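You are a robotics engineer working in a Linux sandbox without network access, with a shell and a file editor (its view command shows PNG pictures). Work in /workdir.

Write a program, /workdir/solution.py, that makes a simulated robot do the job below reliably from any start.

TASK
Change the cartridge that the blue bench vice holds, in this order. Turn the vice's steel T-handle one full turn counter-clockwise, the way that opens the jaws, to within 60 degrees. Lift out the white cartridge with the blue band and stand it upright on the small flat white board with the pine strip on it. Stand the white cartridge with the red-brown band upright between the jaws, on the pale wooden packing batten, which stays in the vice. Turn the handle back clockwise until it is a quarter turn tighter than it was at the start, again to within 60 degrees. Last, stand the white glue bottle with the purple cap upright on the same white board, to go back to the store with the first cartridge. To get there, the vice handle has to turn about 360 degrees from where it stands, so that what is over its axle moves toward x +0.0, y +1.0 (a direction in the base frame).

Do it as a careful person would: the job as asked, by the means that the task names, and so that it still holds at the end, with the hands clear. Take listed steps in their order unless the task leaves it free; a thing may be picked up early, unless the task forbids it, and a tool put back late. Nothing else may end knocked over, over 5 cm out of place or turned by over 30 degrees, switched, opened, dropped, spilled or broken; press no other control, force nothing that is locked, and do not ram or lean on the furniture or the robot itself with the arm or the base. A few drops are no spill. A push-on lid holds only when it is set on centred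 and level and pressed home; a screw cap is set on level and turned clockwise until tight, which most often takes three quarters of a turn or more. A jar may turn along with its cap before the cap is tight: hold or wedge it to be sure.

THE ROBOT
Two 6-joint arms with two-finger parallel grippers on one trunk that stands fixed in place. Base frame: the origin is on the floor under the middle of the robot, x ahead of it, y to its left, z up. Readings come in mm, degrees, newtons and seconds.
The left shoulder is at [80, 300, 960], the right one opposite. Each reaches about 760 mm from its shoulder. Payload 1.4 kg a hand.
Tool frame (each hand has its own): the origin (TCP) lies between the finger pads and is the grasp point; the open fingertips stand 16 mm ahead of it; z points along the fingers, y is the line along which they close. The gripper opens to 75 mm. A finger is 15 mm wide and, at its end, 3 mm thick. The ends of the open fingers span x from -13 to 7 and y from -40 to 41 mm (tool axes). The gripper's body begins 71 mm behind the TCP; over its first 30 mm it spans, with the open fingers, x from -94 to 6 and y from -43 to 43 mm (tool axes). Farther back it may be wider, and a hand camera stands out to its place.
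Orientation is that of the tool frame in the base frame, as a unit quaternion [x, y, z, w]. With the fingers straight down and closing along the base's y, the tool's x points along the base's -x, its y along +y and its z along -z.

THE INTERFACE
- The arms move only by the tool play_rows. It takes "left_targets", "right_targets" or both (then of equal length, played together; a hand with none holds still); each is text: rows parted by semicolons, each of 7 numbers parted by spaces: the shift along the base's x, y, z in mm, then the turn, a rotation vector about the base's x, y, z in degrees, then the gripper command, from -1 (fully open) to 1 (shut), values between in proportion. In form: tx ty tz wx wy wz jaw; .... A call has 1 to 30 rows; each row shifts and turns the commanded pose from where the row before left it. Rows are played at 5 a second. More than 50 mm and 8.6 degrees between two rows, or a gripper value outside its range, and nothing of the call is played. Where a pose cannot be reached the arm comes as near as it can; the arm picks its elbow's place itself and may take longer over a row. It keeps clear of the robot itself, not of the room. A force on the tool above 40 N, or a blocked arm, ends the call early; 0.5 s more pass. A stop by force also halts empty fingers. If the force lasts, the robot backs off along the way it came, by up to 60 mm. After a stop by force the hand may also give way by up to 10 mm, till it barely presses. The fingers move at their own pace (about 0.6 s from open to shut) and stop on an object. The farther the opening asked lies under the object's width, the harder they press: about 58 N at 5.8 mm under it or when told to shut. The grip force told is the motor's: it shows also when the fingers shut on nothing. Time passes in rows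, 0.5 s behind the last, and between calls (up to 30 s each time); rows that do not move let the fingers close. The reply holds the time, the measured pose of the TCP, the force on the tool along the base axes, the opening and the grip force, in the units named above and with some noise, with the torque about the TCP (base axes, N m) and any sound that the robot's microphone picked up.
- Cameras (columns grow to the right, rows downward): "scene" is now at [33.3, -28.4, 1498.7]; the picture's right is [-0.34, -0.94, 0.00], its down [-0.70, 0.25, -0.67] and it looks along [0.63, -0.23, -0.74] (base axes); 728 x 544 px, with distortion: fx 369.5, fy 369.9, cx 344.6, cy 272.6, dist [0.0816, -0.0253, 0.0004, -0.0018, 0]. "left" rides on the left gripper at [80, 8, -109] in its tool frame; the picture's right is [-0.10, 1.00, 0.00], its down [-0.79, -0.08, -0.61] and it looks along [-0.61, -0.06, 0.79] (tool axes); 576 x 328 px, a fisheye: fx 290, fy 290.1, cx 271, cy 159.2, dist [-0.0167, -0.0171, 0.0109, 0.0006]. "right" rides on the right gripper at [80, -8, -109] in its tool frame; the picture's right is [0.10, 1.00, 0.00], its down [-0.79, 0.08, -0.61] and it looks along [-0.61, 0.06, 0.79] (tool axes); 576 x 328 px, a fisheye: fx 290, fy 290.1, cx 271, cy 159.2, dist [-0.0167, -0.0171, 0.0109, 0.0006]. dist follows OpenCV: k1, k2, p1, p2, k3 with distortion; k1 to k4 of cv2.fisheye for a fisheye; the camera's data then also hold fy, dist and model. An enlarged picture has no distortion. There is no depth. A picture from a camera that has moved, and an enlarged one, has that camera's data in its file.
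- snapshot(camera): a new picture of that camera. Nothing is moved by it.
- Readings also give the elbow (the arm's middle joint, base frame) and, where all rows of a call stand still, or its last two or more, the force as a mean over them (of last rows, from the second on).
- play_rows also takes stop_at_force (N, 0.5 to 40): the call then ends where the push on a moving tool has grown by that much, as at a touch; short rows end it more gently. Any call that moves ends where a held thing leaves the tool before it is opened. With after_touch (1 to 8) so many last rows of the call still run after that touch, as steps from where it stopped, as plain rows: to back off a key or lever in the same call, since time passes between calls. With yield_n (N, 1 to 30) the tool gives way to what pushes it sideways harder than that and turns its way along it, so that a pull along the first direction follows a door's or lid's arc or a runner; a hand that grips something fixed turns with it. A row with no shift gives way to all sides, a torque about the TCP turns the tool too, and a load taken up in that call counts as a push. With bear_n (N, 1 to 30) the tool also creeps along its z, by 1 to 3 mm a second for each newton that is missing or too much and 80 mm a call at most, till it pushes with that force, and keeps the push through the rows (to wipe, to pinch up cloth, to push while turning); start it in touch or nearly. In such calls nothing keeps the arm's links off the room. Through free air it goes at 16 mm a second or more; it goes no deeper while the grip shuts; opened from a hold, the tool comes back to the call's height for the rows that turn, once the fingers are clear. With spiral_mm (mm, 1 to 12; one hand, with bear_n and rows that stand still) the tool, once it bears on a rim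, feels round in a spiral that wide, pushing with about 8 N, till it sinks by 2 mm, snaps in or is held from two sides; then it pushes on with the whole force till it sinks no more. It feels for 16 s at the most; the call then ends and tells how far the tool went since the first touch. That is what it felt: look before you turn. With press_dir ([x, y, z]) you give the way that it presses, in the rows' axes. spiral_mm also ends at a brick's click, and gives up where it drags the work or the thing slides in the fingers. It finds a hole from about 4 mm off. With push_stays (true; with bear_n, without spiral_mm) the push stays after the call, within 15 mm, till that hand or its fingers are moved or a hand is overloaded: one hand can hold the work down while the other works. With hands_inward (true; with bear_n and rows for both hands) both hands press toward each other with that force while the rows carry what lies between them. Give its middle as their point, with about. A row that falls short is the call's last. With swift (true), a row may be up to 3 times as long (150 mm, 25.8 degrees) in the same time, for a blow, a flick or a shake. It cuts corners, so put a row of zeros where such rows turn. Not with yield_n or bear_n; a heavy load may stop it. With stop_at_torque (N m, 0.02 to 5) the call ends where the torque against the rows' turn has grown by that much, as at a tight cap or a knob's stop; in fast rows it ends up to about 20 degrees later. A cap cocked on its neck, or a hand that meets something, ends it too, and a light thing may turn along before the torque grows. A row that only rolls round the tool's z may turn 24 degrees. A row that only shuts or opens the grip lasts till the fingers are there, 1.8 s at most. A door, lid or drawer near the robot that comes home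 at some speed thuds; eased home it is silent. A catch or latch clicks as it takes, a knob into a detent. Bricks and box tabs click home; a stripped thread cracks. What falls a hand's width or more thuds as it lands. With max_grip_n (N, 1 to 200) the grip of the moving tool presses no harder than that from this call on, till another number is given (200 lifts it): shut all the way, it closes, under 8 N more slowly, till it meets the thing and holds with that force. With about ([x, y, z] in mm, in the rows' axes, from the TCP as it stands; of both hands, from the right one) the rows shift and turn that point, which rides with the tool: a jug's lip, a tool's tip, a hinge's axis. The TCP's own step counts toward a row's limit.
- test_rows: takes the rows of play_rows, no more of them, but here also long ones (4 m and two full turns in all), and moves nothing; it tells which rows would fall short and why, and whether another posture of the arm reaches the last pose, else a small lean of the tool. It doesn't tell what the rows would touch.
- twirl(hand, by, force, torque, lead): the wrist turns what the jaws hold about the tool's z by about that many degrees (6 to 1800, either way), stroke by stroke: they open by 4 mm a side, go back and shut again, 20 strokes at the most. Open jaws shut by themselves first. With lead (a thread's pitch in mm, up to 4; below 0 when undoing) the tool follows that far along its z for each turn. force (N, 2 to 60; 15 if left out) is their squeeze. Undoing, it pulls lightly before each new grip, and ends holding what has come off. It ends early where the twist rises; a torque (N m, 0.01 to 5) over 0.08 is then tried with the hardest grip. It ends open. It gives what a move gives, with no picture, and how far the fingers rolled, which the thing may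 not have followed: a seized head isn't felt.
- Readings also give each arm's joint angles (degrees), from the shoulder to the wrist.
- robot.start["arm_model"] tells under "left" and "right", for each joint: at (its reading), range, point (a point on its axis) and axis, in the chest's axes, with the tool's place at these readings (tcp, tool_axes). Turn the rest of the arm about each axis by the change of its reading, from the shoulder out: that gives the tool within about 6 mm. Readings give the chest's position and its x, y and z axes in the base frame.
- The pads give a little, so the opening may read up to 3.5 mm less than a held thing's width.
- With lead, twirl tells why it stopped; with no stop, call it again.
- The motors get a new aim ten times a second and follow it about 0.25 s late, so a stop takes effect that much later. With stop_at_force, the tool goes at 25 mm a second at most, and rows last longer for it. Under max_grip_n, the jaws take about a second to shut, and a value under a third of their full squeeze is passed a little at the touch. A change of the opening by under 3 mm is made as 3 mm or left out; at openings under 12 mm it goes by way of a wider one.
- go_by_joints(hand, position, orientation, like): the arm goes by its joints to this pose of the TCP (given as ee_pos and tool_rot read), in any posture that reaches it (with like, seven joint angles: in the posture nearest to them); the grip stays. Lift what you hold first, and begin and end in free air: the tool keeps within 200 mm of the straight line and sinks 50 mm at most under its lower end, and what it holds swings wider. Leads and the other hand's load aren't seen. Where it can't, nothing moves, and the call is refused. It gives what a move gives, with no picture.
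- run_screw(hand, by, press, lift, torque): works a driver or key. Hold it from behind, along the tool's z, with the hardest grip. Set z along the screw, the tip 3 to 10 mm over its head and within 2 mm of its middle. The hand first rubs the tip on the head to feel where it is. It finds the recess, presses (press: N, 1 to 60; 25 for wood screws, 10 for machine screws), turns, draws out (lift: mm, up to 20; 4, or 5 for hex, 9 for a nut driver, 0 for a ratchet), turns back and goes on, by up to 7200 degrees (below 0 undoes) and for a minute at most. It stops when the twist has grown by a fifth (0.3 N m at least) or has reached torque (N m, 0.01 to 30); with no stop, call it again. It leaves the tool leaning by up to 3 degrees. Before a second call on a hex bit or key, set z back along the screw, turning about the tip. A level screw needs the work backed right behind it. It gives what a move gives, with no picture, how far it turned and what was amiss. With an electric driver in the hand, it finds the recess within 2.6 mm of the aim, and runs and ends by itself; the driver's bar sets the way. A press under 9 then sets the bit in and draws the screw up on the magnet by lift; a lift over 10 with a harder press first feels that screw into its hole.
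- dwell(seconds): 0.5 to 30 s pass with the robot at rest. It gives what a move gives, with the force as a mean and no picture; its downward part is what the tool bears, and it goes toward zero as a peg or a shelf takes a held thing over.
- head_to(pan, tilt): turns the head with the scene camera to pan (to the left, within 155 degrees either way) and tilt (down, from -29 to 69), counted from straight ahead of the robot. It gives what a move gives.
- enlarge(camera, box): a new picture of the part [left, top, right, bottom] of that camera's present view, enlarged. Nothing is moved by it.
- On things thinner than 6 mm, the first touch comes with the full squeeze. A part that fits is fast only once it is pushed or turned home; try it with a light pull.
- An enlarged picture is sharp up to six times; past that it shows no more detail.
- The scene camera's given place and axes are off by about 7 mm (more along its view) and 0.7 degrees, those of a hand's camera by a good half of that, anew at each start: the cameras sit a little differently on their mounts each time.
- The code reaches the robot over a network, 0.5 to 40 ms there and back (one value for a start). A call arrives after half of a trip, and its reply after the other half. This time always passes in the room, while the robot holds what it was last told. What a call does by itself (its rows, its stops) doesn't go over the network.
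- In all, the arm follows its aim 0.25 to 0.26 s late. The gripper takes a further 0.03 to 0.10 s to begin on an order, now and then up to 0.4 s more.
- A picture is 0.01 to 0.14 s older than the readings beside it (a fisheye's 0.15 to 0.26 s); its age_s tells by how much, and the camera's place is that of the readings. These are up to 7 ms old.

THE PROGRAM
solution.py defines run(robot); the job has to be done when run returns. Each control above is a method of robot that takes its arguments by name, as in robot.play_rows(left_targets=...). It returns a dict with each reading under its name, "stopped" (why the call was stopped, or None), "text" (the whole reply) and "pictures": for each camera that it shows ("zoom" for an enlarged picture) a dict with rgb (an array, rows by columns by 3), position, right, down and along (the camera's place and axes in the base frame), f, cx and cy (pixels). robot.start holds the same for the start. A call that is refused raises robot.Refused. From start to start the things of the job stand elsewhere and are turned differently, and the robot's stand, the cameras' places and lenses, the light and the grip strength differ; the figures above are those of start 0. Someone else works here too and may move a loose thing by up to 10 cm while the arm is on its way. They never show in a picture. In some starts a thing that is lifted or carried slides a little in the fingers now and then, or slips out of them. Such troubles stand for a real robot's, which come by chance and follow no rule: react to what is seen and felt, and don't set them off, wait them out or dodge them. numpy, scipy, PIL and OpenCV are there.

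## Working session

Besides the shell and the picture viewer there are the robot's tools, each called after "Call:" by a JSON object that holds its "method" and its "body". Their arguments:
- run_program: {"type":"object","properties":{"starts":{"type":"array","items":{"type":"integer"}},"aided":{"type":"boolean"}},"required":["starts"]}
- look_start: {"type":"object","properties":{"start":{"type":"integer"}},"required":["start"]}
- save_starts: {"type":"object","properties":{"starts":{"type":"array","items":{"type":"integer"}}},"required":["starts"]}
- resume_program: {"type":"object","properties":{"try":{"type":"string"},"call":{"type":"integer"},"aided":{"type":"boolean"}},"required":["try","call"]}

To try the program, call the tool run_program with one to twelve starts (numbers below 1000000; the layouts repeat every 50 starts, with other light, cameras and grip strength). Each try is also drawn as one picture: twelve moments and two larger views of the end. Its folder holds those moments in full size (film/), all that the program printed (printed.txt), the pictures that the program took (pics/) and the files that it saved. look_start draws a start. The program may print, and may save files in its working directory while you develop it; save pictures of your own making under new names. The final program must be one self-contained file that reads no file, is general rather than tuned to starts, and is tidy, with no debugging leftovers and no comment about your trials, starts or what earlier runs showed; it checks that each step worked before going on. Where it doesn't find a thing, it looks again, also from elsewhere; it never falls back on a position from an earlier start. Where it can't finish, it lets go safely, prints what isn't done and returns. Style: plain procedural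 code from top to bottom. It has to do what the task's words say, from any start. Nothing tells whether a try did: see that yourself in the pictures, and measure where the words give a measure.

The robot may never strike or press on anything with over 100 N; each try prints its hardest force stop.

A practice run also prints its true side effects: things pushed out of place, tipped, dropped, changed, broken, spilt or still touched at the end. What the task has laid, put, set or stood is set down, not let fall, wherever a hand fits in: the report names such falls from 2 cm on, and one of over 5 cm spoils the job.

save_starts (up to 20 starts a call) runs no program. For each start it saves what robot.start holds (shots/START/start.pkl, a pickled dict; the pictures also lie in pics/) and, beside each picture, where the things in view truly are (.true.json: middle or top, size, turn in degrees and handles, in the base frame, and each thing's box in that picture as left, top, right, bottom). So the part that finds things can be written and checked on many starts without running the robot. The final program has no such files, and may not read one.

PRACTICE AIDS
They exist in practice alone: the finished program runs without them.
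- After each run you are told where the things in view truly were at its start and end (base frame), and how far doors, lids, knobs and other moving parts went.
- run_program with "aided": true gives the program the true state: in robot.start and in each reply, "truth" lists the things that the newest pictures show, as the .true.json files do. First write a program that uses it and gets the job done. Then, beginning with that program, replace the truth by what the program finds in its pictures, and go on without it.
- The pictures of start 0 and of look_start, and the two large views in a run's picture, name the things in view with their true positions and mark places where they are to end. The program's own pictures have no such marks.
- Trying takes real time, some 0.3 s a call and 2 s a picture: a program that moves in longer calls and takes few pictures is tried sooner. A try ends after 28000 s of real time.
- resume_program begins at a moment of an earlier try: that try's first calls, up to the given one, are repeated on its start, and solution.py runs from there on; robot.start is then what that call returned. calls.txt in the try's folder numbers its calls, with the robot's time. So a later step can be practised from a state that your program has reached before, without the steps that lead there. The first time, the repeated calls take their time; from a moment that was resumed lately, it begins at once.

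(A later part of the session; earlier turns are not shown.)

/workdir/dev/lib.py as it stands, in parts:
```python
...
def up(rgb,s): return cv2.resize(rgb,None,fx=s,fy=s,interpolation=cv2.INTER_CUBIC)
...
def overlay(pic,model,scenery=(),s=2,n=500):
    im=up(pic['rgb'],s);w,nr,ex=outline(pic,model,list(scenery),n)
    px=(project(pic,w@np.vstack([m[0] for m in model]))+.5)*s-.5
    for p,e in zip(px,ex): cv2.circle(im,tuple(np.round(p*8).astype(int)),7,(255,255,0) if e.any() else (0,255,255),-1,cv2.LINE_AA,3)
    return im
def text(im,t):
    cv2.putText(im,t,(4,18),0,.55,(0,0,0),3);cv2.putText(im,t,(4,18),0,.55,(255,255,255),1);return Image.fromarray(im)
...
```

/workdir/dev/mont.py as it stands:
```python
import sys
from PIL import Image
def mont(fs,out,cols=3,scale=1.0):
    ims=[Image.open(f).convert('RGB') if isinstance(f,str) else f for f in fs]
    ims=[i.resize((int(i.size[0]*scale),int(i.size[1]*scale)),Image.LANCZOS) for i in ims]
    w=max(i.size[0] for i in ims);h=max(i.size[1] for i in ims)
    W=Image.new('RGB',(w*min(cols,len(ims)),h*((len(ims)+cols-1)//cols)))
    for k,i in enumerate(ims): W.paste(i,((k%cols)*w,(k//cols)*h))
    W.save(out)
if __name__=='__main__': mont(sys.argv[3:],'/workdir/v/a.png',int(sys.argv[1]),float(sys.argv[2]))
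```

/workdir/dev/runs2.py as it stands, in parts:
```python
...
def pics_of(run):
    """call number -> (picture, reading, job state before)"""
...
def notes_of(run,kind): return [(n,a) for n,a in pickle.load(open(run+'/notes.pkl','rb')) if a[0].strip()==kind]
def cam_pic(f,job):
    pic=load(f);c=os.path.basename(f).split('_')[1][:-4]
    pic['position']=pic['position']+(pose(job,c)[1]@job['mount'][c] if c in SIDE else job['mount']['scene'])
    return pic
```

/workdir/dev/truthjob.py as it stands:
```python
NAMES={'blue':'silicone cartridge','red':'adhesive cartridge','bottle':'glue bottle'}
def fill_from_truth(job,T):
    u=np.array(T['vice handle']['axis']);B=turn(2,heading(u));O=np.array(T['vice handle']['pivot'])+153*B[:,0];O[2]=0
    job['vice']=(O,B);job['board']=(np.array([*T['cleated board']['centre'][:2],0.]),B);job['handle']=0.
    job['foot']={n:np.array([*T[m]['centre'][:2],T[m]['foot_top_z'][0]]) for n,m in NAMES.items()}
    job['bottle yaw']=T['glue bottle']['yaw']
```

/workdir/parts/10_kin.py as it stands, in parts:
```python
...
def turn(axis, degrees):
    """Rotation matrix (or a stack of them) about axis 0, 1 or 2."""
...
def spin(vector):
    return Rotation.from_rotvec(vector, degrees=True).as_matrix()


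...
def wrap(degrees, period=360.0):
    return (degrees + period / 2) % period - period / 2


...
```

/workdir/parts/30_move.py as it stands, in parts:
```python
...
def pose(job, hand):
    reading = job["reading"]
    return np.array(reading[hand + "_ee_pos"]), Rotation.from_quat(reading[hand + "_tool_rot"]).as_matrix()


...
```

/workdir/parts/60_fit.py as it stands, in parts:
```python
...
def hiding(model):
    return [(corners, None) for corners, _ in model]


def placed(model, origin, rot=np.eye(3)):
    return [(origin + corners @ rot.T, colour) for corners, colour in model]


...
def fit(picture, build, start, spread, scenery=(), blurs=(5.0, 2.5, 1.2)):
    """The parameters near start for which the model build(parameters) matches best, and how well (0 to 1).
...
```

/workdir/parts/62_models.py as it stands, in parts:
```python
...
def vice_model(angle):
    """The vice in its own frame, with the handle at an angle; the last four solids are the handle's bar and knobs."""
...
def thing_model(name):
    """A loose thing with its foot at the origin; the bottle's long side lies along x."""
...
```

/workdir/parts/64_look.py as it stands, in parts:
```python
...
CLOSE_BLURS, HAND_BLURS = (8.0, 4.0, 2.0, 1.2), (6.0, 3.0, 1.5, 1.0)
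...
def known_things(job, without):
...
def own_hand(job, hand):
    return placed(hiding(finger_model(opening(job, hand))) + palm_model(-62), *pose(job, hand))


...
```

```bash
cd /workdir && cat parts/64_look.py; cat dev/dbg.py dev/calls.py dev/sum.sh
```

```text
# ---------------------------------------------------------------- looking
# Places are kept as the scene camera sees them. A hand's camera tells how its own readings differ from that:
# an error is the shift (mm) and the turn (degrees) by which things seem displaced to the hand.

HEAD = np.array([30.0, 0.0, 1495.0])
GOOD_FIT, FAIR_FIT = 0.42, 0.34
CLOSE_BLURS, HAND_BLURS = (8.0, 4.0, 2.0, 1.2), (6.0, 3.0, 1.5, 1.0)
# The band or cap that marks each thing: its colour in a picture and its height over the foot.
MARKS = {"blue": ((26, 52, 76), 175.0), "red": ((86, 35, 17), 175.0), "bottle": ((60, 37, 69), 145.0)}
STRIPE_HEIGHT = 79.0


def picture_in(reply, camera, shift):
    picture = dict(reply["pictures"][camera])
    picture["axes"] = np.array([picture["right"], picture["down"], picture["along"]]).T
    picture["position"] = picture["position"] + shift
    picture["dist"] = np.array(picture.get("dist", np.zeros(5)))
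    return picture


def face(job, point):
    ray = point - HEAD
    act(job, "head_to", pan=float(heading(ray)), tilt=float(min(np.degrees(np.arctan2(-ray[2], np.hypot(*ray[:2]))), 68)))


def overviews(job):
    """Wide pictures of the work place: first straight at it, then from farther round to either side."""
    for pan in (0.0, 35.0, -35.0):
        face(job, turn(2, pan) @ job["middle"])
        yield picture_in(act(job, "snapshot", camera="scene"), "scene", job["mount"]["scene"])


def views_by_hand(job):
    """Pictures of the work place from each hand in turn, held high; their places are set right by the board, if that is known."""
    for hand in SIDE:
        lookout = np.array([heading(job["middle"] - arm_base(hand)), -20.0, 80.0, 85.0, 0.0, 0.0])
        job["jaw"][hand] = FULL_OPENING
        travel(job, hand, lookout, [WORK_SPACE])
        picture, tcp = hand_picture(job, hand), pose(job, hand)[0]
        seen = "board" in job and see_by_hand(job, hand, "board", lambda _: placed(board_model(), *job["board"]), np.zeros(6), 1.0)
        if seen:
            back = spin(-seen[0][3:])
            picture.update(position=back @ (picture["position"] - tcp) + tcp - seen[0][:3], axes=back @ picture["axes"])
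        travel(job, hand, PARKED[hand], [WORK_SPACE])
        yield picture


def hand_picture(job, hand):
    return picture_in(act(job, "snapshot", camera=hand), hand, pose(job, hand)[1] @ job["mount"][hand])


def close_up(job, point, half_width):
    face(job, point)
    lens = job["robot"].start["pictures"]["scene"]
    half = min(half_width / np.linalg.norm(point - HEAD) * lens["f"], 300) * np.array([1, 0.75])
    box = [int(x) for side in (-1, 1) for x in (lens["cx"], lens["cy"]) + side * half]
    return picture_in(act(job, "enlarge", camera="scene", box=box), "zoom", job["mount"]["scene"])


def known_things(job, without):
    solids = [(slab(*STAND), BLACK)]
    if "vice" in job:
        solids += placed([(slab((45, -350, 800), (700, 700, 825)), PINE)], *job["vice"])
        solids += [] if without == "vice" else placed(vice_model(job["handle"]), *job["vice"])
    if "board" in job and without != "board":
        solids += placed(board_model(), *job["board"])
    for name, foot in job["foot"].items():
        solids += [] if name == without else placed(thing_model(name), foot, turn(2, job["bottle yaw"]))
    return solids


def own_hand(job, hand):
    return placed(hiding(finger_model(opening(job, hand))) + palm_model(-62), *pose(job, hand))


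def scenery(job, without):
    """What the scene camera sees around a thing."""
    return known_things(job, without) + [solid for hand in SIDE for solid in arm_model(hand, joints(job, hand))]


def best_fit(picture, build, seeds, spread, around, blurs):
    return max((fit(picture, build, seed, spread, around, blurs) for seed in seeds), key=lambda result: result[1])


def frame_at(p):
    return np.array([p[0], p[1], 0.0]), turn(2, p[2])


def has_colour(rgb, colour, strength):
    """Which pixels have a colour's hue, with at least a share of its strength."""
    wanted = tones(colour)[1:]
    along, across = np.moveaxis(tones(rgb)[..., 1:] @ unit(np.array([wanted, wanted[::-1] * [1, -1]])).T, -1, 0)
    return (along > strength * np.linalg.norm(wanted)) & (np.abs(across) < 0.21)


def shows_mark(picture, name, model, around):
    """Whether the picture has a thing's band or cap where the fitted model shows it."""
    corners = model[1][0]
    points = np.vstack([corners.mean(0) + share * (corners - corners.mean(0)) for share in (0.3, 0.5, 0.7)])
    columns, rows = np.round(project(picture, points)).astype(int).T
    seen = (first_hit(picture["position"], points, model + around) == 1) & (columns >= 0) & (rows >= 0)
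    seen &= (rows < picture["rgb"].shape[0]) & (columns < picture["rgb"].shape[1])
    return seen.sum() > 5 and has_colour(picture["rgb"][rows[seen], columns[seen]], MARKS[name][0], 0.45).mean() > 0.4


def likely_feet(job, picture, name):
    """Places within reach where patches of a thing's colour would have it stand, the largest patch first."""
    colour, height = MARKS[name]
    patches = cv2.morphologyEx(np.uint8(has_colour(cv2.GaussianBlur(picture["rgb"], (3, 3), 0.6), colour, 0.7)),
                               cv2.MORPH_CLOSE, np.ones((3, 3)))
    _, _, stats, centres = cv2.connectedComponentsWithStats(patches)
    feet = []
    for area, centre in sorted(zip(stats[1:, cv2.CC_STAT_AREA], centres[1:]), key=lambda patch: -patch[0])[:30]:
        batten, board, bench = (on_level(picture, centre, level + height) - height * UP
                                for level in (BATTEN_TOP, BOARD_TOP, BENCH_TOP))
        if "vice" not in job or lies_within(job["vice"], batten, (30, 130)):
            foot = batten
        else:
            foot = board if "board" in job and lies_within(job["board"], board, (100, 150)) else bench
        if area >= 8 and foot[0] > 100 and np.hypot(*foot[:2]) < 1000 and all(np.linalg.norm(foot - f) > 30 for f in feet):
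            feet.append(foot)
    return feet[:5]


def stands_at(job, name, foot, picture=None):
    """Looks for a thing near a place, in the given picture or a new close one, and notes where it stands if it is there."""
    picture, around = picture or close_up(job, foot + 110 * UP, 190), scenery(job, name)

    def build(p):
        return placed(thing_model(name), foot + [p[0], p[1], 0], turn(2, p[2]))

    seeds = [(0, 0, yaw) for yaw in ((0, 45, 90, 135) if name == "bottle" else (0,))]
    p, quality = best_fit(picture, build, seeds, (10, 10, 15), around, CLOSE_BLURS)
    note('stands', name, foot, p, quality, shows_mark(picture, name, build(p), around)) #DEBUG
    if quality < FAIR_FIT or not shows_mark(picture, name, build(p), around):
        return False
    job["foot"][name] = foot + [p[0], p[1], 0]
    if name == "bottle":
        job["bottle yaw"] = p[2]
    return True


def see_thing(job, name):
    """Finds a standing thing: first where it was last, then anywhere, then with the hands' cameras; tells whether it did."""
    last = job["foot"].pop(name, None)
    if last is not None and stands_at(job, name, last):
        return True
    if any(stands_at(job, name, foot) for picture in overviews(job) for foot in likely_feet(job, picture, name)):
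        return True
    return any(stands_at(job, name, foot) or "board" in job and stands_at(job, name, foot, picture)
               for picture in views_by_hand(job) for foot in likely_feet(job, picture, name))


def find_vice(job):
    """Finds the vice round the cartridge that it holds, and the scene camera's true height by it."""
    if not see_thing(job, "blue"):
        raise Trouble("the vice with the blue-band cartridge isn't in sight")
    foot = job["foot"]["blue"]
    picture, around = close_up(job, foot - 70 * unit(foot * [1, 1, 0]), 280), hiding(scenery(job, "vice"))

    def build(p):
        return placed(vice_model(0.0)[:-4], p[:3], turn(2, p[3]))

    seeds = [(foot[0], foot[1], 0, heading(foot) + yaw) for yaw in range(-80, 81, 20)]
    p = best_fit(picture, build, seeds, (16, 16, 7, 8), around, CLOSE_BLURS[:3])[0]
    p, quality = fit(picture, build, p, (6, 6, 7, 2), around, CLOSE_BLURS)
    note('vice', p, quality) #DEBUG
    if quality < GOOD_FIT:
        raise Trouble("the vice can't be made out")
    job["mount"]["scene"] = job["mount"]["scene"] - p[2] * UP
    job["vice"], job["handle"] = frame_at(p[[0, 1, 3]]), 0.0
    job["middle"] = job["vice"][0] + job["vice"][1] @ [100, 200, 900]


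def see_handle(job, picture=None):
    """Reads the handle's angle, if it is seen; of its two like ends, the one nearer to the reckoned angle counts."""
    (origin, rot), near, doubt = job["vice"], job["handle"], 10.0 if picture else 3.0
    picture, around = picture or close_up(job, origin + rot @ [-110, 0, 790], 200), known_things(job, "vice")
    body = placed(vice_model(near)[:-4], origin, rot)
    shift = fit(picture, lambda p: placed(body, p), (0, 0, 0), [doubt] * 3, around, CLOSE_BLURS[1:])[0]
    seeds = [(*shift, near + angle) for angle in range(-90, 90, 15)]
    p, quality = best_fit(picture, lambda p: placed(vice_model(p[3])[-4:], origin + p[:3], rot), seeds, [doubt / 2] * 3 + [6],
                          around + placed(body, shift), (2.5, 1.2))
    note('handle', near, p, quality) #DEBUG
    if quality > FAIR_FIT:
        job["handle"] += wrap(p[3] - near, 180)
    return quality > FAIR_FIT


def find_handle(job):
    if not see_handle(job) and not any(see_handle(job, picture) for picture in views_by_hand(job)):
        raise Trouble("the vice's handle isn't in sight")
    job["handle at first"] = job["handle"]


def board_lies_at(job, guess):
    picture = close_up(job, np.array([guess[0], guess[1], BOARD_TOP]), 260)
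    p, quality = fit(picture, lambda p: placed(board_model(), *frame_at(p)), guess, (10, 10, 3), scenery(job, "board"), CLOSE_BLURS)
    note('board', guess, p, quality) #DEBUG
    if quality >= GOOD_FIT:
        facing = heading(job["vice"][1][:, 0])
        job["board"] = frame_at((p[0], p[1], facing + wrap(p[2] - facing, 180)))
    return quality >= GOOD_FIT


def see_board(job):
    """Finds the board, first where it was last, then anywhere on the bench near the vice; tells whether it did."""
    if "board" in job and board_lies_at(job, (*job["board"][0][:2], heading(job["board"][1][:, 0]))):
        return True
    origin, rot = job["vice"]
    for picture in overviews(job):
        for yaws in ((0,), (-35, 35, 90)):
            seeds = [(*(origin + rot @ [190, along, 0])[:2], heading(rot[:, 0]) + yaw)
                     for along in range(-80, 400, 100) for yaw in yaws]
            guess = best_fit(picture, lambda p: placed(board_model(), *frame_at(p)), seeds, (40, 40, 10),
                             scenery(job, "board"), (4.0, 2.0, 1.0))[0]
            if board_lies_at(job, guess):
                return True
    return False


def board_has_moved(job):
    """Looks at the board past the arm; tells whether it now lies elsewhere."""
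    before = job["board"]
    see_board(job)
    moved = np.abs(before[0] - job["board"][0] + 100 * (before[1] - job["board"][1]).T).max() > 10
    if not moved:
        job["board"] = before
    return moved


def thing_has_moved(job, name):
    """Looks at a standing thing past the arm; tells whether it is seen at another place nearby."""
    before, yaw = job["foot"][name], job["bottle yaw"]
    moved = stands_at(job, name, before) and np.linalg.norm(job["foot"][name] - before) > 10
    if not moved:
        job["foot"][name], job["bottle yaw"] = before, yaw
    return moved


def survey(job):
    if not see_board(job):
        raise Trouble("the white board isn't in sight")
    for name in LOOSE:
        see_thing(job, name)


def see_mount(job, hand):
    """How far the hand's camera sits from its given place, in the tool frame, by where it shows the fingers."""
    picture, (tcp, rot) = picture_in(job["reading"], hand, np.zeros(3)), pose(job, hand)
    fingers = finger_model(opening(job, hand))
    p, quality = fit(picture, lambda p: placed(fingers, tcp + rot @ p, rot), (0, 0, 0), (3, 3, 3),
                     placed(palm_model(-47), tcp, rot), (4.0, 2.0, 1.0))
    return -p if quality > FAIR_FIT else np.zeros(3)


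def see_by_hand(job, hand, name, build, error, doubt):
    """Fits the model build(angle) for a small angle along with the hand's error, as far from the given one as doubt allows.

    Returns the error and the angle, or None where the picture doesn't show the thing."""
    picture, tcp = hand_picture(job, hand), pose(job, hand)[0]

    def displaced(model, p):
        return placed(placed(model, p[:3] - tcp), tcp, spin(p[3:6]))

    def whole(p):
        return displaced(build(p[6]), p)

    around = own_hand(job, hand) + displaced(known_things(job, name), error)
    p, quality = fit(picture, whole, (*error, 0), (*doubt * np.repeat([11, 3], 3), 5), around, HAND_BLURS)
    note('hand', hand, name, p, quality, name in MARKS and shows_mark(picture, name, whole(p), around)) #DEBUG
    if quality < FAIR_FIT or name in MARKS and not shows_mark(picture, name, whole(p), around):
        return None
    return p[:6], p[6]


def see_slide(job, hand, name, hold, pitch):
    """The hold of a cartridge, set right by how far the hand's camera shows it slid in the fingers."""
    picture, (tcp, rot) = hand_picture(job, hand), pose(job, hand)
    upright, grip = rot @ aim(0.0, pitch).T, CARTRIDGE["grip"]
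    hanging = placed(thing_model(name), -grip * UP)

    def build(p):
        return placed(placed(hanging, p[:3], spin([p[3], p[4], 0])), tcp + rot @ CARTRIDGE["pinch"], upright)

    seeds = [(ahead, 0, up, 0, 0) for ahead, up in ((0, 0), (-14, -7), (14, -7), (0, -22))]
    p, quality = best_fit(picture, build, seeds, (6, 1.5, 7, 1.5, 2), own_hand(job, hand), HAND_BLURS)
    note('slide', name, p, quality) #DEBUG
    if quality < GOOD_FIT:
        return hold
    return CARTRIDGE["pinch"] + hold[1].T @ (p[:3] * [1, 0, 1] - grip * UP), hold[1]


def see_sag(job, hand, hold, pitch):
    """The hold of the bottle, set right by how far the hand's camera shows its label's purple stripe sunk in the fingers."""
    picture, (tcp, rot) = hand_picture(job, hand), pose(job, hand)
    across, sunk = np.meshgrid(np.linspace(-0.55, 0.55, 50) * opening(job, hand), np.arange(-15.0, 45.0))
    points = np.stack([np.full_like(sunk, -15), across, STRIPE_HEIGHT - BOTTLE["grip"] - sunk], -1)
    pixels = project(picture, tcp + (BOTTLE["pinch"] + points @ aim(0.0, pitch)) @ rot.T)
    colours = cv2.remap(cv2.GaussianBlur(picture["rgb"], (0, 0), 1), np.float32(pixels), None, cv2.INTER_LINEAR)
    stripe = sunk[has_colour(colours, MARKS["bottle"][0], 0.6)]
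    note('sag', len(stripe), np.median(stripe) if len(stripe) else 0) #DEBUG
    if len(stripe) < 10 or np.median(stripe) < 11:
        return hold
    return BOTTLE["pinch"] - (BOTTLE["grip"] + np.median(stripe)) * hold[1].T @ UP, hold[1]


def see_held(job, hand, name, foot, yaw):
    """Notes how far a hand's readings put a held thing's foot from where the scene camera shows it.

    Returns the line of sight, along which that stays in doubt, as a step of 1 mm up; None if the thing isn't seen."""
    offset, across = job["offset"][hand], opening(job, hand) > 58
    picture = close_up(job, foot - offset + 40 * UP, 200)
    around = known_things(job, name) + placed(arm_model(hand, joints(job, hand)) + own_hand(job, hand), -offset)
    model = placed(thing_model(name), np.zeros(3), turn(2, yaw + 90 * across))
    likely, spread = (*offset, 0, 0), (8, 8, 6, 2, 2)
    p, quality = fit(picture, lambda p: placed(model, foot - p[:3], spin([p[3], p[4], 0])), likely, spread, around, CLOSE_BLURS)
    note('held', hand, name, offset, p, quality) #DEBUG
    if quality < GOOD_FIT or np.linalg.norm((p - likely) / spread) > 4.2:
        return None
    job["offset"][hand], sight = p[:3], picture["position"] - foot
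    return sight / sight[2]

import pickle,time
LOG=[];NOTES=[]
np.set_printoptions(precision=1,suppress=True,linewidth=200)
def fmt(x):
    if isinstance(x,(float,np.floating)): return '%.2f'%x
    if isinstance(x,tuple) and len(x) and all(isinstance(y,(int,float,np.floating)) for y in x): return str(np.array(x,float))
    return str(x)
def note(*a):
    NOTES.append((len(LOG),a))
    with open('notes.txt','a') as f: f.write('%d '%len(LOG)+' '.join(fmt(x) for x in a)+'\n')
_act=act
def act(job,control,**k):
    r=_act(job,control,**k)
    state={a:(dict(b) if isinstance(b,dict) else b) for a,b in job.items() if a not in('robot','reading')}
    LOG.append((control,k,{a:b for a,b in r.items() if a!='pictures'},None,state))
    if r.get('stopped'): note('STOP',r['stopped'])
    if r.get('sound') or 'thud' in r.get('text',''): note('SOUND',[l for l in r['text'].split('\n') if 'sound' in l.lower() or 'thud' in l])
    return r
_run=run
def run(robot):
    t0=time.process_time()
    try: _run(robot)
    finally:
        note('cpu',time.process_time()-t0);pickle.dump(LOG,open('log.pkl','wb'));pickle.dump(NOTES,open('notes.pkl','wb'))
import pickle,sys,numpy as np
np.set_printoptions(precision=1,suppress=True,linewidth=220)
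run,hand,a,b=sys.argv[1],sys.argv[2],int(sys.argv[3]),int(sys.argv[4])
L=pickle.load(open(run+'/log.pkl','rb'))
for i in range(a-1,b):
    c,k,r,_,st=L[i]
    if c!='play_rows': print(i+1,c);continue
    rows=np.array([[float(x) for x in t.split()] for t in list(k.values())[0].split(';')])
    print(i+1,'%.1f'%r['time_s'],'n%d'%len(rows),rows[:,:6].sum(0),'|',np.array(r[hand+'_ee_pos']),'F',np.array(r[hand+'_ft_force']),'q',np.array(r[hand+'_joint angles'])[[0,1,3,4,5,6]],'w',r[hand+'_gripper_width'],r[hand+'_grasp_force'],(r['stopped'] or '')[:60],[l for l in r['text'].split('\n') if 'heard' in l])
for d in "$@"; do echo "== $d $(cat $d/printed.txt)"; cut -c1-170 $d/notes.txt | grep -E "again|gripped|held|slide|stands off|lifted|SOUND|STOP|False$|^[0-9]+ (blue|red|bottle)" | grep -v "hand .* vice" | sed "s/np.float64//g; s/'//g; s/\(\.[0-9]\)[0-9]\{4,\}/\1/g; s/  */ /g"; done
```

```bash
cd /workdir && cat dev/runs2.py dev/lib.py; ls runs | tr '\n' ' '; grep -h " handle " runs/01[3-6]*/notes.txt | head -80
```

```text
from lib import *
exec(open('/workdir/dev/truthjob.py').read())
def pics_of(run):
    """call number -> (picture, reading, job state before)"""
    L=pickle.load(open(run+'/log.pkl','rb'));fs=sorted(f for f in glob.glob(run+'/pics/*.png') if not os.path.basename(f).startswith('000'))
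    fs.sort(key=lambda f:int(os.path.basename(f).split('_')[0]))
    out={};k=0;rd=None
    for i,(c,a,r,_,st) in enumerate(L):
        if 'left_ee_pos' in r: rd=r
        if c in('snapshot','enlarge'):
            out[i+1]=(fs[k],dict(st,reading=rd));k+=1
    assert k==len(fs)
    return out
def notes_of(run,kind): return [(n,a) for n,a in pickle.load(open(run+'/notes.pkl','rb')) if a[0].strip()==kind]
def cam_pic(f,job):
    pic=load(f);c=os.path.basename(f).split('_')[1][:-4]
    pic['position']=pic['position']+(pose(job,c)[1]@job['mount'][c] if c in SIDE else job['mount']['scene'])
    return pic
import sys,json,pickle,glob,os
from PIL import Image
sys.path.insert(0,'/workdir/dev')
from mont import mont
for f in sorted(glob.glob('/workdir/parts/[1-8]*.py')): exec(compile(open(f).read(),f,'exec'))
np.set_printoptions(precision=1,suppress=True,linewidth=180)
def load(f):
    p=json.load(open(f.replace('.png','.json')))
    for k in ('position','right','down','along','dist'):
        if k in p: p[k]=np.array(p[k])
    p['axes']=np.array([p['right'],p['down'],p['along']]).T
    if p.get('dist') is None or not len(p['dist']): p['dist']=np.zeros(5)
    p['rgb']=np.array(Image.open(f).convert('RGB'));return p
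def up(rgb,s): return cv2.resize(rgb,None,fx=s,fy=s,interpolation=cv2.INTER_CUBIC)
def jac(hand,q):
    T,R=link_frames(hand,q)[3];J=np.zeros((6,6))
    for i in range(6):
        d=np.zeros(6);d[i]=0.01;T2,R2=link_frames(hand,q+d)[3]
        J[:3,i]=(T2-T)/np.radians(.01)/1000;J[3:,i]=spin_between(R,R2)/.01
    return J

def overlay(pic,model,scenery=(),s=2,n=500):
    im=up(pic['rgb'],s);w,nr,ex=outline(pic,model,list(scenery),n)
    px=(project(pic,w@np.vstack([m[0] for m in model]))+.5)*s-.5
    for p,e in zip(px,ex): cv2.circle(im,tuple(np.round(p*8).astype(int)),7,(255,255,0) if e.any() else (0,255,255),-1,cv2.LINE_AA,3)
    return im
def text(im,t):
    cv2.putText(im,t,(4,18),0,.55,(0,0,0),3);cv2.putText(im,t,(4,18),0,.55,(255,255,255),1);return Image.fromarray(im)
def note(*a): print(*a)
002_start1 004_start4 005_start2 006_start2 007_start0 007_start4 008_start0 008_start20 008_start4 009_start1 009_start11 009_start13 009_start15 009_start2 009_start20 009_start23 009_start26 009_start28 009_start6 009_start7 009_start9 010_start0 010_start13 010_start14 011_start14 012_start1 012_start14 012_start63 012_start64 012_start7 013_start2 013_start3 013_start4 013_start5 013_start6 013_start7 014_start10 014_start11 014_start12 014_start15 014_start16 014_start2 014_start8 014_start9 015_start15 015_start6 015_start7 016_start15 016_start17 016_start18 016_start19 016_start2 016_start20 016_start21 016_start22 016_start23 016_start26 12 handle 0.00 [-1.1 -0.8  0.9 -1.4] 0.66
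77 handle 361.59 [ -1.   -0.7   0.7 355.8] 0.67
267 handle -88.03 [ -2.8   0.1   2.9 -82.2] 0.57
12 handle 0.00 [-0.9  0.  -1.2  1.1] 0.56
76 handle 365.84 [ -2.2   0.3  -2.8 364.8] 0.56
183 handle 321.54 [ -2.5   0.8  -0.3 322.9] 0.65
235 handle -87.62 [ -1.9  -0.6  -1.2 -83.2] 0.59
12 handle 0.00 [-3.4  0.8 -0.   1.3] 0.54
80 handle 363.53 [ -3.5   0.5  -2.3 360.9] 0.53
232 handle -87.86 [ -3.4  -0.2  -1.7 -82.9] 0.54
12 handle 0.00 [ 1.5  2.1 -1.2  0.4] 0.58
76 handle 364.81 [  1.    2.6  -0.3 366.6] 0.57
214 handle 53.51 [ 1.1  3.1  1.5 55.6] 0.59
232 handle -86.54 [  0.7   2.3   0.7 -84.6] 0.63
12 handle 0.00 [ 1.4 -1.1 -0.8  0. ] 0.57
74 handle 356.37 [  1.5  -1.5  -2.3 357.1] 0.56
227 handle -86.71 [ -0.9   0.3   0.  -87.2] 0.62
12 handle 0.00 [ 2.5  1.5 -0.2 21.8] 0.19
74 handle 372.19 [ -1.4   1.8  -3.1 390.8] 0.17
218 handle -88.69 [ -0.7  -0.7  -2.  -87.8] 0.66
12 handle 0.00 [ 1.1  0.4  2.1 -1.6] 0.66
74 handle 363.20 [  0.7   0.6   2.9 360.5] 0.66
221 handle -87.43 [  0.8   0.2   1.5 -85.6] 0.66
12 handle 0.00 [-0.9 -1.5 -1.1 -0.5] 0.62
78 handle 361.32 [ -1.9  -1.    0.8 358.6] 0.63
249 handle -87.55 [ -1.3  -2.3  -0.5 -81.4] 0.51
12 handle 0.00 [-1.5 -0.1  0.9 -0.9] 0.64
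75 handle 368.00 [ -1.9   0.6   1.7 366.2] 0.62
237 handle -86.88 [ -1.7  -0.3  -0.4 -84.8] 0.63
12 handle 0.00 [-0.3 -1.6 -1.  -0.2] 0.67
77 handle 365.66 [  0.4  -1.6  -2.  361.4] 0.66
228 handle -91.65 [ -0.7  -2.1  -1.4 -84.5] 0.57
12 handle 0.00 [-0.8  0.8 -1.1 -0.4] 0.65
76 handle 362.32 [ -0.9   1.   -1.4 356.9] 0.67
222 handle 20.39 [-2.2  1.3  0.6 21.4] 0.50
240 handle -86.66 [ -1.8   1.3  -1.2 -84.3] 0.54
12 handle 0.00 [-0.8 -1.2  0.8 -1.5] 0.66
78 handle 359.04 [ -0.7  -1.6   0.6 350.4] 0.68
229 handle -88.92 [ -2.2  -1.1   2.3 -83. ] 0.58
12 handle 0.00 [-2.7  3.  -1.   1. ] 0.57
74 handle 367.62 [ -2.2   2.   -2.5 367.5] 0.55
228 handle -87.56 [ -3.5   2.2   0.2 -88.1] 0.60
12 handle 0.00 [ 0.4 -2.3  0.6 -0.9] 0.64
75 handle 371.87 [  0.4  -2.3   0.  375.2] 0.59
224 handle -88.37 [ -0.6  -1.1   1.3 -87.6] 0.60
18 handle 0.00 [-1.9 -1.1 -0.1  0.1] 0.67
16 handle 0.00 [ 1.  -1.6 -0.5 -0. ] 0.54
20 handle 0.00 [-0.6  0.9 -0.3 44.7] 0.18
26 handle 0.00 [-1.1 -1.3 -0.7  0. ] 0.67
78 handle 361.55 [ -1.1  -1.2  -0.4 358.4] 0.67
262 handle 45.39 [-0.6 -1.2 -0.8 45.6] 0.56
281 handle -86.31 [ -1.7  -1.6  -0.8 -80.6] 0.57
26 handle 0.00 [ 0.7 -0.5 -0.   0.1] 0.53
75 handle 358.40 [  0.7  -0.6   0.  355.7] 0.54
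219 handle -87.75 [ -0.4  -0.5  -0.6 -86.1] 0.58
26 handle 0.00 [ 2.2  0.3  1.6 -1.3] 0.61
74 handle 359.89 [  2.3   0.2   1.2 358.4] 0.62
217 handle -87.55 [  1.2   1.1   2.8 -85.6] 0.65
26 handle 0.00 [-0.5  0.1 -0.8 -0.4] 0.59
77 handle 361.96 [ -0.3  -0.1  -0.3 353.3] 0.60
229 handle 58.68 [ -3.5  -4.5  -1.8 -35.8] 0.59
264 handle -89.09 [ -3.1  -3.4  -1.7 -87.6] 0.53
26 handle 0.00 [-0.8 -1.1  0.7 -1.3] 0.67
77 handle 364.71 [  0.1  -1.1  -0.3 358.3] 0.66
276 handle -89.44 [ -1.2  -1.5   0.2 -82.8] 0.58
26 handle 0.00 [ 0.3  0.9  0.9 -3. ] 0.62
85 handle 370.26 [  0.6  -0.    1.  370.1] 0.56
241 handle -91.68 [  1.7  -0.    1.4 -95. ] 0.44
26 handle 0.00 [ 0.4 -2.1 -0.6 -0.7] 0.67
76 handle 358.82 [ -0.9  -1.3   1.1 352. ] 0.68
326 handle -90.01 [ -1.2  -1.7   0.7 -83.5] 0.65
26 handle 0.00 [-2.7 -1.4  0.3 -0.1] 0.52
61 handle 117.25 [-2.6 -0.1 -0.3 72.9] 0.42
100 handle 368.13 [ -3.1  -0.6   0.4 372.1] 0.46
249 handle -86.67 [ -3.7  -0.9  -0.6 -83.3] 0.52
26 handle 0.00 [-1.5 -0.9 -0.3  0.1] 0.68
78 handle 363.11 [ -1.9  -1.    0.1 357.3] 0.68
271 handle -85.81 [ -1.6  -1.7  -1.4 -78.1] 0.59
26 handle 0.00 [-1.1  0.3  1.2 -0.8] 0.64
75 handle 373.77 [ -1.4   0.7   1.9 376.1] 0.59
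```

```bash
cd /workdir && sed -n '/^28[0-9] bottle/,$p' runs/016_start15/notes.txt | cut -c1-220 | head -90; cat runs/016_start15/printed.txt
```

```text
289 bottle {'merit': np.float64(35.76892349690795), 'hand': 'left', 'pitch': 34.0, 'yaw': np.float64(38.707111098724695), 'slope': 34, 'spot': (-1, 120)}
293 stands bottle [606.2 239.8 860. ] [ 3.6 -2.5 23. ] 0.54 False
294 hand left bottle [-1.5  5.4  2.7  1.5 -7.1  1.3 -0.2] 0.41 True
298 hand left bottle [-5.4  7.5 11.9  1.8 -7.7  1.6 -2. ] 0.29 True
303 board [776.3  45.9  43.8] [776.5  45.8  44. ] 0.65
305 stands blue [722.8  21.3 877. ] [-0.3 -0.2 -5.1] 0.61 True
307 stands red [ 686.5 -107.   823. ] [-0.1  0.1 -3.6] 0.64 True
309 stands bottle [606.2 239.8 860. ] [-0.1 -0.2 45.1] 0.56 True
309 bottle {'merit': np.float64(35.72739435950384), 'hand': 'left', 'pitch': 34.0, 'yaw': np.float64(38.68289301997776), 'slope': 34, 'spot': (-1, 120)}
314 stands bottle [606.1 239.5 860. ] [ 3.7 -2.8 21.2] 0.54 False
315 hand left bottle [-5.7  1.5  7.1  0.7 -3.6  2.3  2.9] 0.39 True
319 hand left bottle [-4.5  6.6 11.6  0.3 -5.4  1.8 -5.3] 0.29 True
324 board [776.5  45.8  44. ] [776.8  46.1  44. ] 0.65
326 stands blue [722.5  21.1 877. ] [ 0.2 -0.  -0.4] 0.61 True
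328 stands red [ 686.4 -106.9  823. ] [ 0.3  0.2 -5.7] 0.63 True
330 stands bottle [606.1 239.5 860. ] [ 0.2 -0.1 43.8] 0.56 True
330 bottle {'merit': np.float64(27.765379816697934), 'hand': 'left', 'pitch': 28.0, 'yaw': np.float64(38.675181642727985), 'slope': 28, 'spot': (-1, 120)}
335 stands bottle [606.3 239.5 860. ] [0. 0. 0.] 0.00 False
336 hand left bottle [-3.9  6.  11.  -1.1 -3.2  0.4 -0.9] 0.34 True
341 board [776.8  46.1  44. ] [776.7  46.   44. ] 0.65
343 stands blue [722.7  21.1 877. ] [-0.1  0.2 -3.4] 0.61 True
345 stands red [ 686.7 -106.7  823. ] [-0.1 -0.2 -1.5] 0.64 True
347 stands bottle [606.3 239.5 860. ] [ 0.1  0.1 43.9] 0.56 True
347 bottle {'merit': np.float64(11.417198411567338), 'hand': 'left', 'pitch': 22.0, 'yaw': np.float64(38.688402594004195), 'slope': 22, 'spot': (-1, 120)}
352 stands bottle [606.4 239.6 860. ] [ -0.3  -0.2 143.8] 0.55 False
353 hand left bottle [-7.2 10.7 13.9  0.1 -1.2 -1.6 -3.3] 0.33 True
358 board [776.7  46.   44. ] [776.5  46.2  43.9] 0.65
360 stands blue [722.5  21.2 877. ] [ 0.6 -0.  -5.5] 0.61 True
362 stands red [ 686.6 -106.9  823. ] [-0.2  0.1  3.6] 0.64 True
364 stands bottle [606.4 239.6 860. ] [-0.1 -0.3 43.6] 0.56 True
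364 bottle {'merit': np.float64(35.796545630943754), 'hand': 'left', 'pitch': 34.0, 'yaw': np.float64(38.65910935735349), 'slope': 34, 'spot': (-1, 120)}
368 stands bottle [606.2 239.3 860. ] [ 2.6 -3.  20.5] 0.54 False
369 hand left bottle [ 3.2  9.2  4.6  0.3 -5.8  1.4  0.4] 0.40 True
375 hand left bottle [-2.6 10.4 14.8  0.6 -5.8  1.4 -1.4] 0.29 True
380 board [776.5  46.2  43.9] [776.7  46.   43.9] 0.65
382 stands blue [723.1  21.2 877. ] [-0.7 -0.   0.2] 0.61 True
384 stands red [ 686.3 -106.8  823. ] [ 0.3 -0.1 -0.1] 0.65 True
386 stands bottle [606.2 239.3 860. ] [-0.1  0.2 44.4] 0.56 True
386 bottle {'merit': np.float64(35.72562739389496), 'hand': 'left', 'pitch': 34.0, 'yaw': np.float64(38.678166302697655), 'slope': 34, 'spot': (-1, 120)}
391 stands bottle [606.1 239.5 860. ] [ 3.4 -3.  21.9] 0.54 False
392 hand left bottle [ 1.1  6.6  3.5  1.2 -6.8  1.8 -0.5] 0.41 True
397 hand left bottle [-2.4  9.5 16.6  1.5 -7.9  1.8  0.6] 0.29 True
402 cpu 118.93
Stopped, as the glue bottle doesn't get to its place. Not done: standing the glue bottle on the board, making sure that all still stands in its place.
```

```bash
cd /workdir/dev && cat > w1.py <<'E'
from runs2 import *
run='/workdir/runs/016_start15';P=pics_of(run)
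ims=[]
for n,a in notes_of(run,'hand'):
    if a[2]!='bottle' or n not in (294,298,336,353): continue
    f,job=P[n];pic=cam_pic(f,job);hand=a[1];p=a[3];tcp=pose(job,hand)[0]
    disp=lambda m,p: placed(placed(m,p[:3]-tcp),tcp,spin(p[3:6]))
    m=disp(placed(thing_model('bottle'),job['foot']['bottle'],turn(2,job['bottle yaw']+p[6])),p)
    ims.append(text(up(pic['rgb'],1.5),str(n)))
    ims.append(text(overlay(pic,m,own_hand(job,hand)+disp(known_things(job,'bottle'),p),1.5),'%d %.2f'%(n,a[4])))
mont(ims,2).save('/workdir/v/a.png')
E
cat mont.py; python3 w1.py
```

```text
import sys
from PIL import Image
def mont(fs,out,cols=3,scale=1.0):
    ims=[Image.open(f).convert('RGB') if isinstance(f,str) else f for f in fs]
    ims=[i.resize((int(i.size[0]*scale),int(i.size[1]*scale)),Image.LANCZOS) for i in ims]
    w=max(i.size[0] for i in ims);h=max(i.size[1] for i in ims)
    W=Image.new('RGB',(w*min(cols,len(ims)),h*((len(ims)+cols-1)//cols)))
    for k,i in enumerate(ims): W.paste(i,((k%cols)*w,(k//cols)*h))
    W.save(out)
if __name__=='__main__': mont(sys.argv[3:],'/workdir/v/a.png',int(sys.argv[1]),float(sys.argv[2]))Traceback (most recent call last):
    format = EXTENSION[ext]
             ~~~~~~~~~^^^^^
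KeyError: ''

The above exception was the direct cause of the following exception:

Traceback (most recent call last):
  File "/workdir/dev/w1.py", line 11, in <module>
    mont(ims,2).save('/workdir/v/a.png')
    ~~~~^^^^^^^
  File "/workdir/dev/mont.py", line 9, in mont
    W.save(out)
    ~~~~~~^^^^^
ValueError: unknown file extension: 
```

```bash
cd /workdir/dev && sed -i "s#mont(ims,2).save('/workdir/v/a.png')#mont(ims,'/workdir/v/a.png',2)#" w1.py && python3 w1.py
```

```text
(no output)
```

View /workdir/v/a.png

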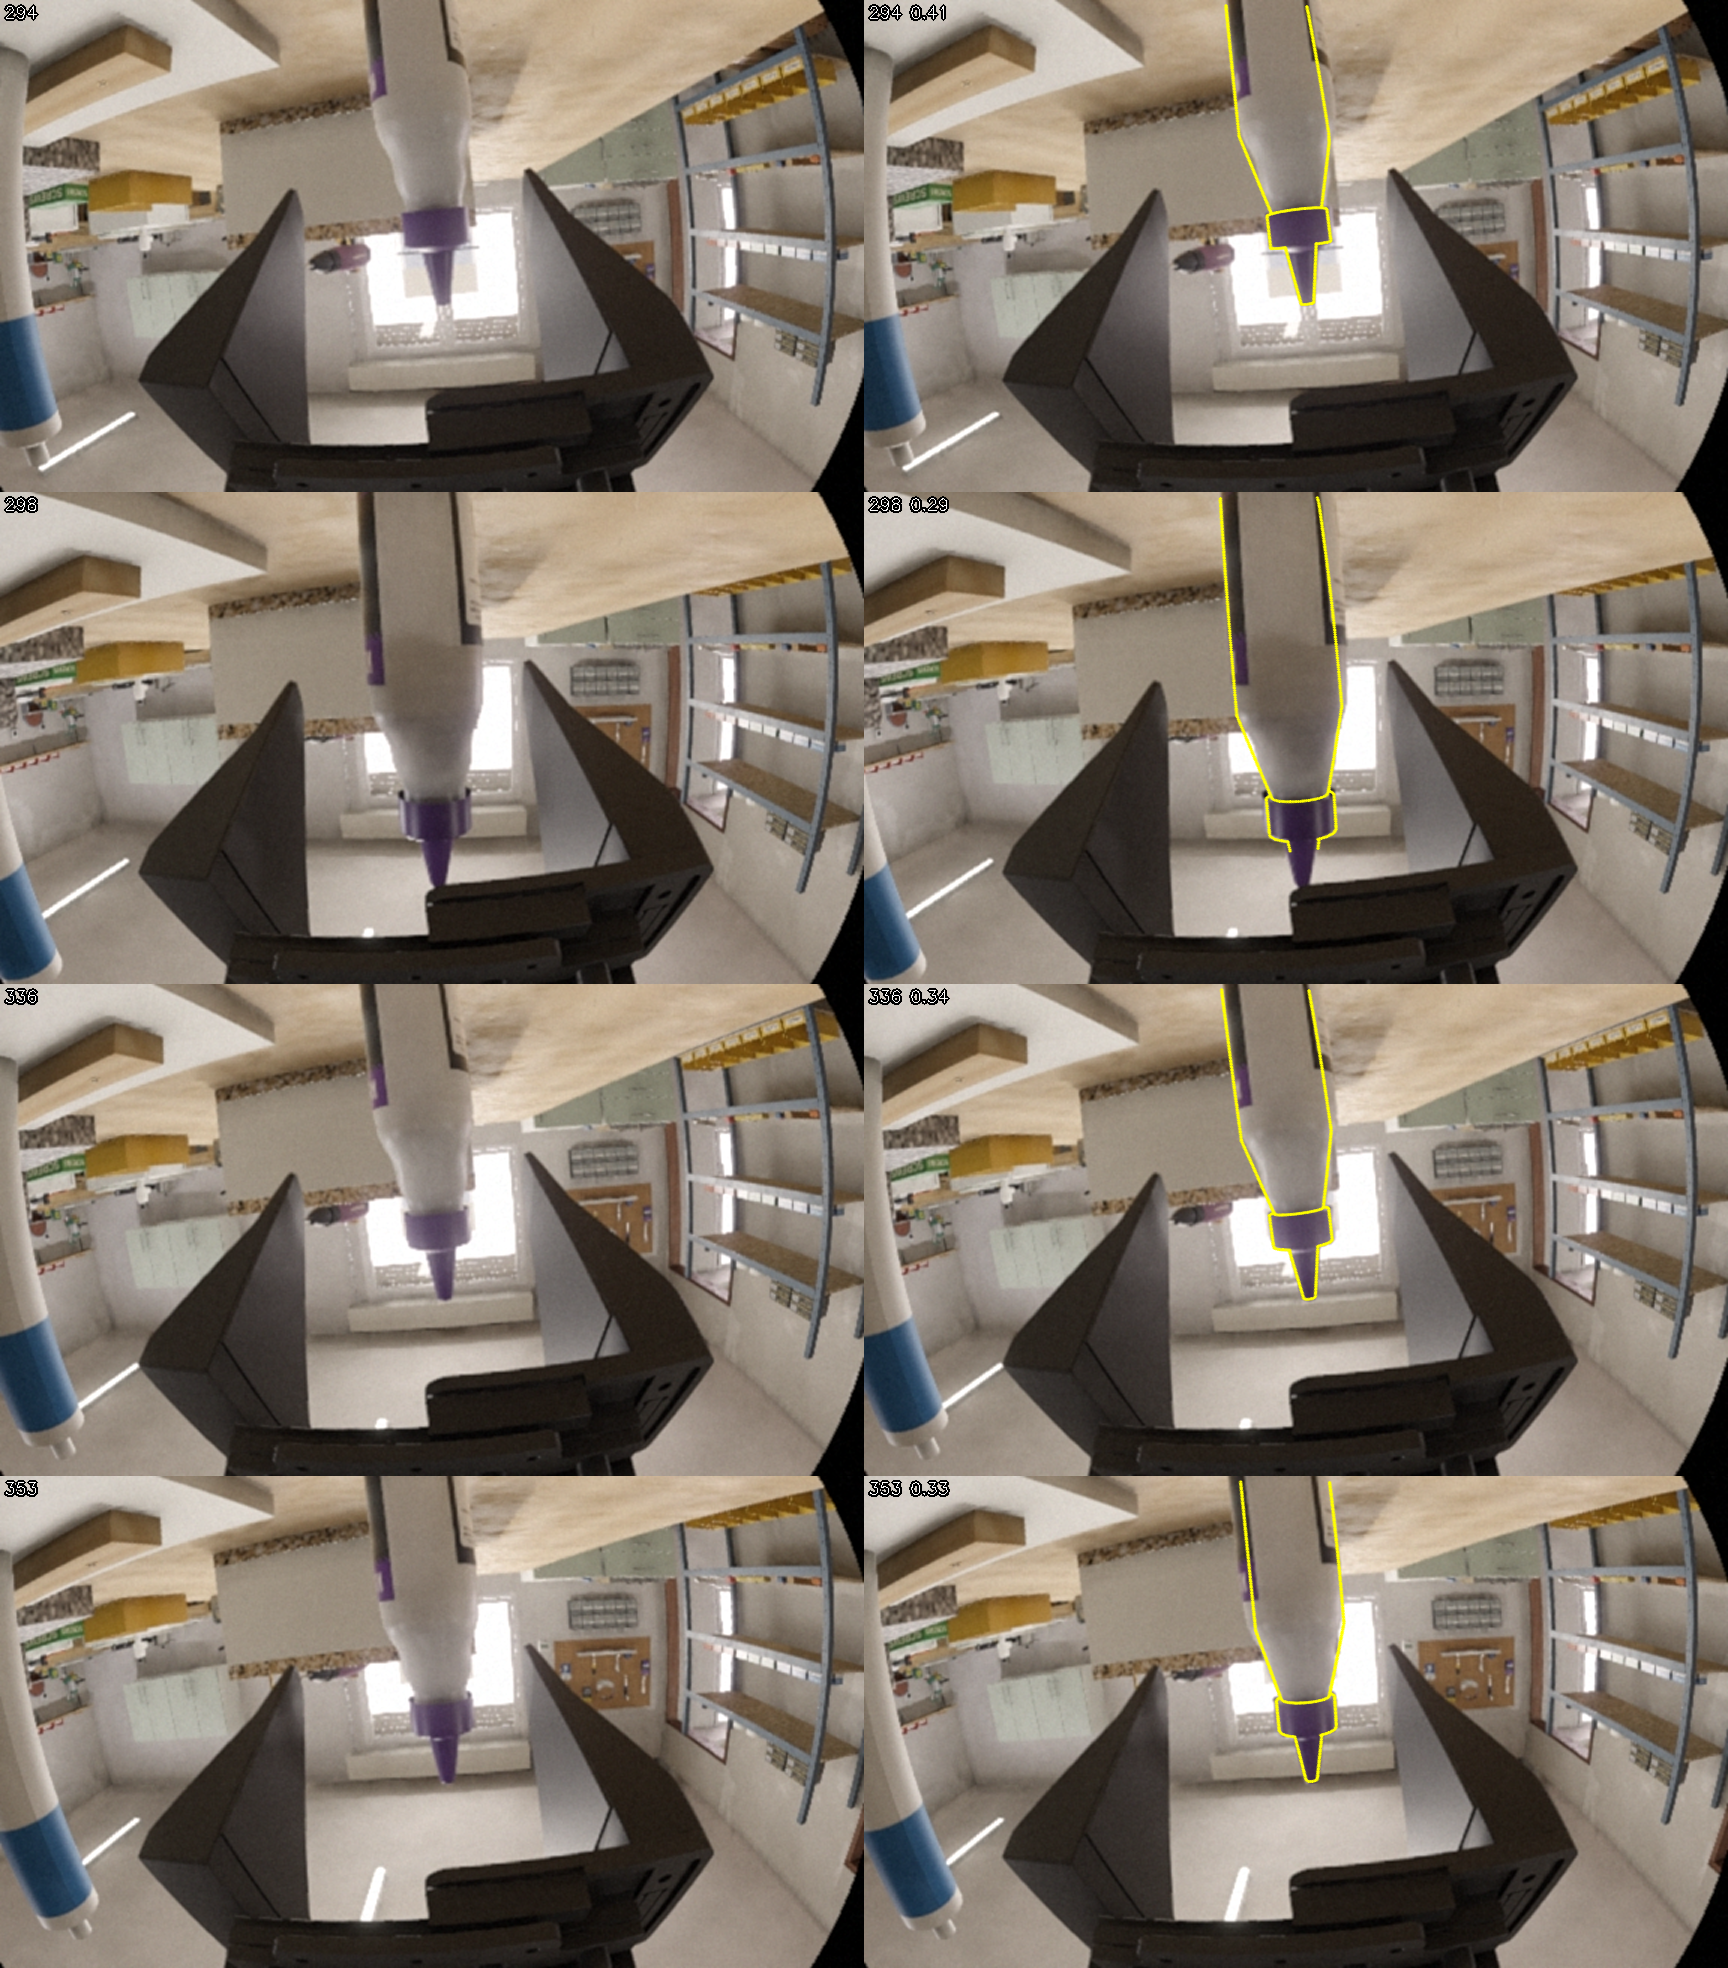

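```bash
cd /workdir/dev && cat > w2.py <<'E'
from runs2 import *
import time
def travel_fit(pic,job,near,start=(0,0,0),doubt=3.0):
    origin,rot=job['vice'];around=known_things(job,'vice')+hiding(placed(vice_model(near)[-4:],origin,rot))
    return fit(pic,lambda p: placed(vice_model(p[3])[:-4],origin+p[:3],rot),(*start,near),[doubt]*3+[250],around,CLOSE_BLURS[1:]+(0.8,))
res=[]
for run in sorted(glob.glob('/workdir/runs/01[3-6]_*')):
    try: P=pics_of(run);N=notes_of(run,'handle')
    except Exception as e: continue
    out=[];base=None
    for n,a in N:
        if n not in P or a[3]<0.34: continue
        f,job=P[n];pic=cam_pic(f,job);ang=a[1]+wrap(a[2][3]-a[1],180)
        p,q=travel_fit(pic,job,ang)
        if base is None: base=p[3]-ang;b=p[:3];out.append('base %.0f'%base);continue
        p2,q2=travel_fit(pic,job,ang,b,0.3)
        out.append('%4.0f: %4.0f %4.0f'%(ang,p[3]-base-ang,p2[3]-base-ang));res.append((p[3]-base-ang,p2[3]-base-ang))
    print(os.path.basename(run),' | '.join(out),flush=True)
print(np.median(np.abs(res),0))
E
time python3 w2.py
```

```text
013_start2 base 8 |  356:    0  -13 |  -82:   27   -8
013_start3 base 4 |  365:  -30  -30 |  323:  -20  -33 |  -83:  -21   -5
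013_start4 base -22 |  361:   -1   15 |  -83:    8   22
013_start5 base 8 |  367:   13   -8 |   56:   16   -7 |  -85:   -7   -5
013_start6 base -20 |  357:  -14   -2 |  -87:   -4    2
013_start7 base -36
014_start10 base 23 |  361:  -11  -24 |  -86:  -45  -35
014_start11 base 9 |  359:   -9  -12 |  -81:   14   13
014_start12 base 13 |  366:   17   -9 |  -85:   -3    6
014_start15 base -6 |  361:  -27    6 |  -84:    4    6
014_start16 base -10 |  357:   -4    9 |   21:  -13    3 |  -84:    8  -11
014_start2 base 22 |  350:  -11  -21 |  -83:    5   24
014_start8 base -22 |  368:   14   22 |  -88:    1   11
014_start9 base 20 |  375:   -3  -20 |  -88:   10  -14
015_start15 base -23
015_start6 base -4
015_start7 
016_start15 base -8 |  358:  -11    5 |   46:   15    6 |  -81:   10    4
016_start17 base -52 |  356:  -27  -28 |  -86:  -26    4
016_start18 base -4 |  358:   -7   -4 |  -86:   23   38
016_start19 base -19 |  353:  -10   12 |  144:  363  157 |  -88:  349  297
016_start2 base -20 |  358:   30   14 |  -83:   30   39
016_start20 base 57 |  370:  -33  -57 |  -95:  -45  -54
016_start21 base -26 |  352:    9   12 |  -84:   78   26
016_start22 base 12 |   73:    4  -12 |  372:   26  -12 |  -83:   -6  -12
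016_start23 base -5 |  357:    4    5 |  -78:  -15   31
016_start26 base 15 |  376:   10  -16 |  -87:    6    9
[12.1 12.2]
real	1m2.974s
user	1m59.946s
sys	0m2.601s
```

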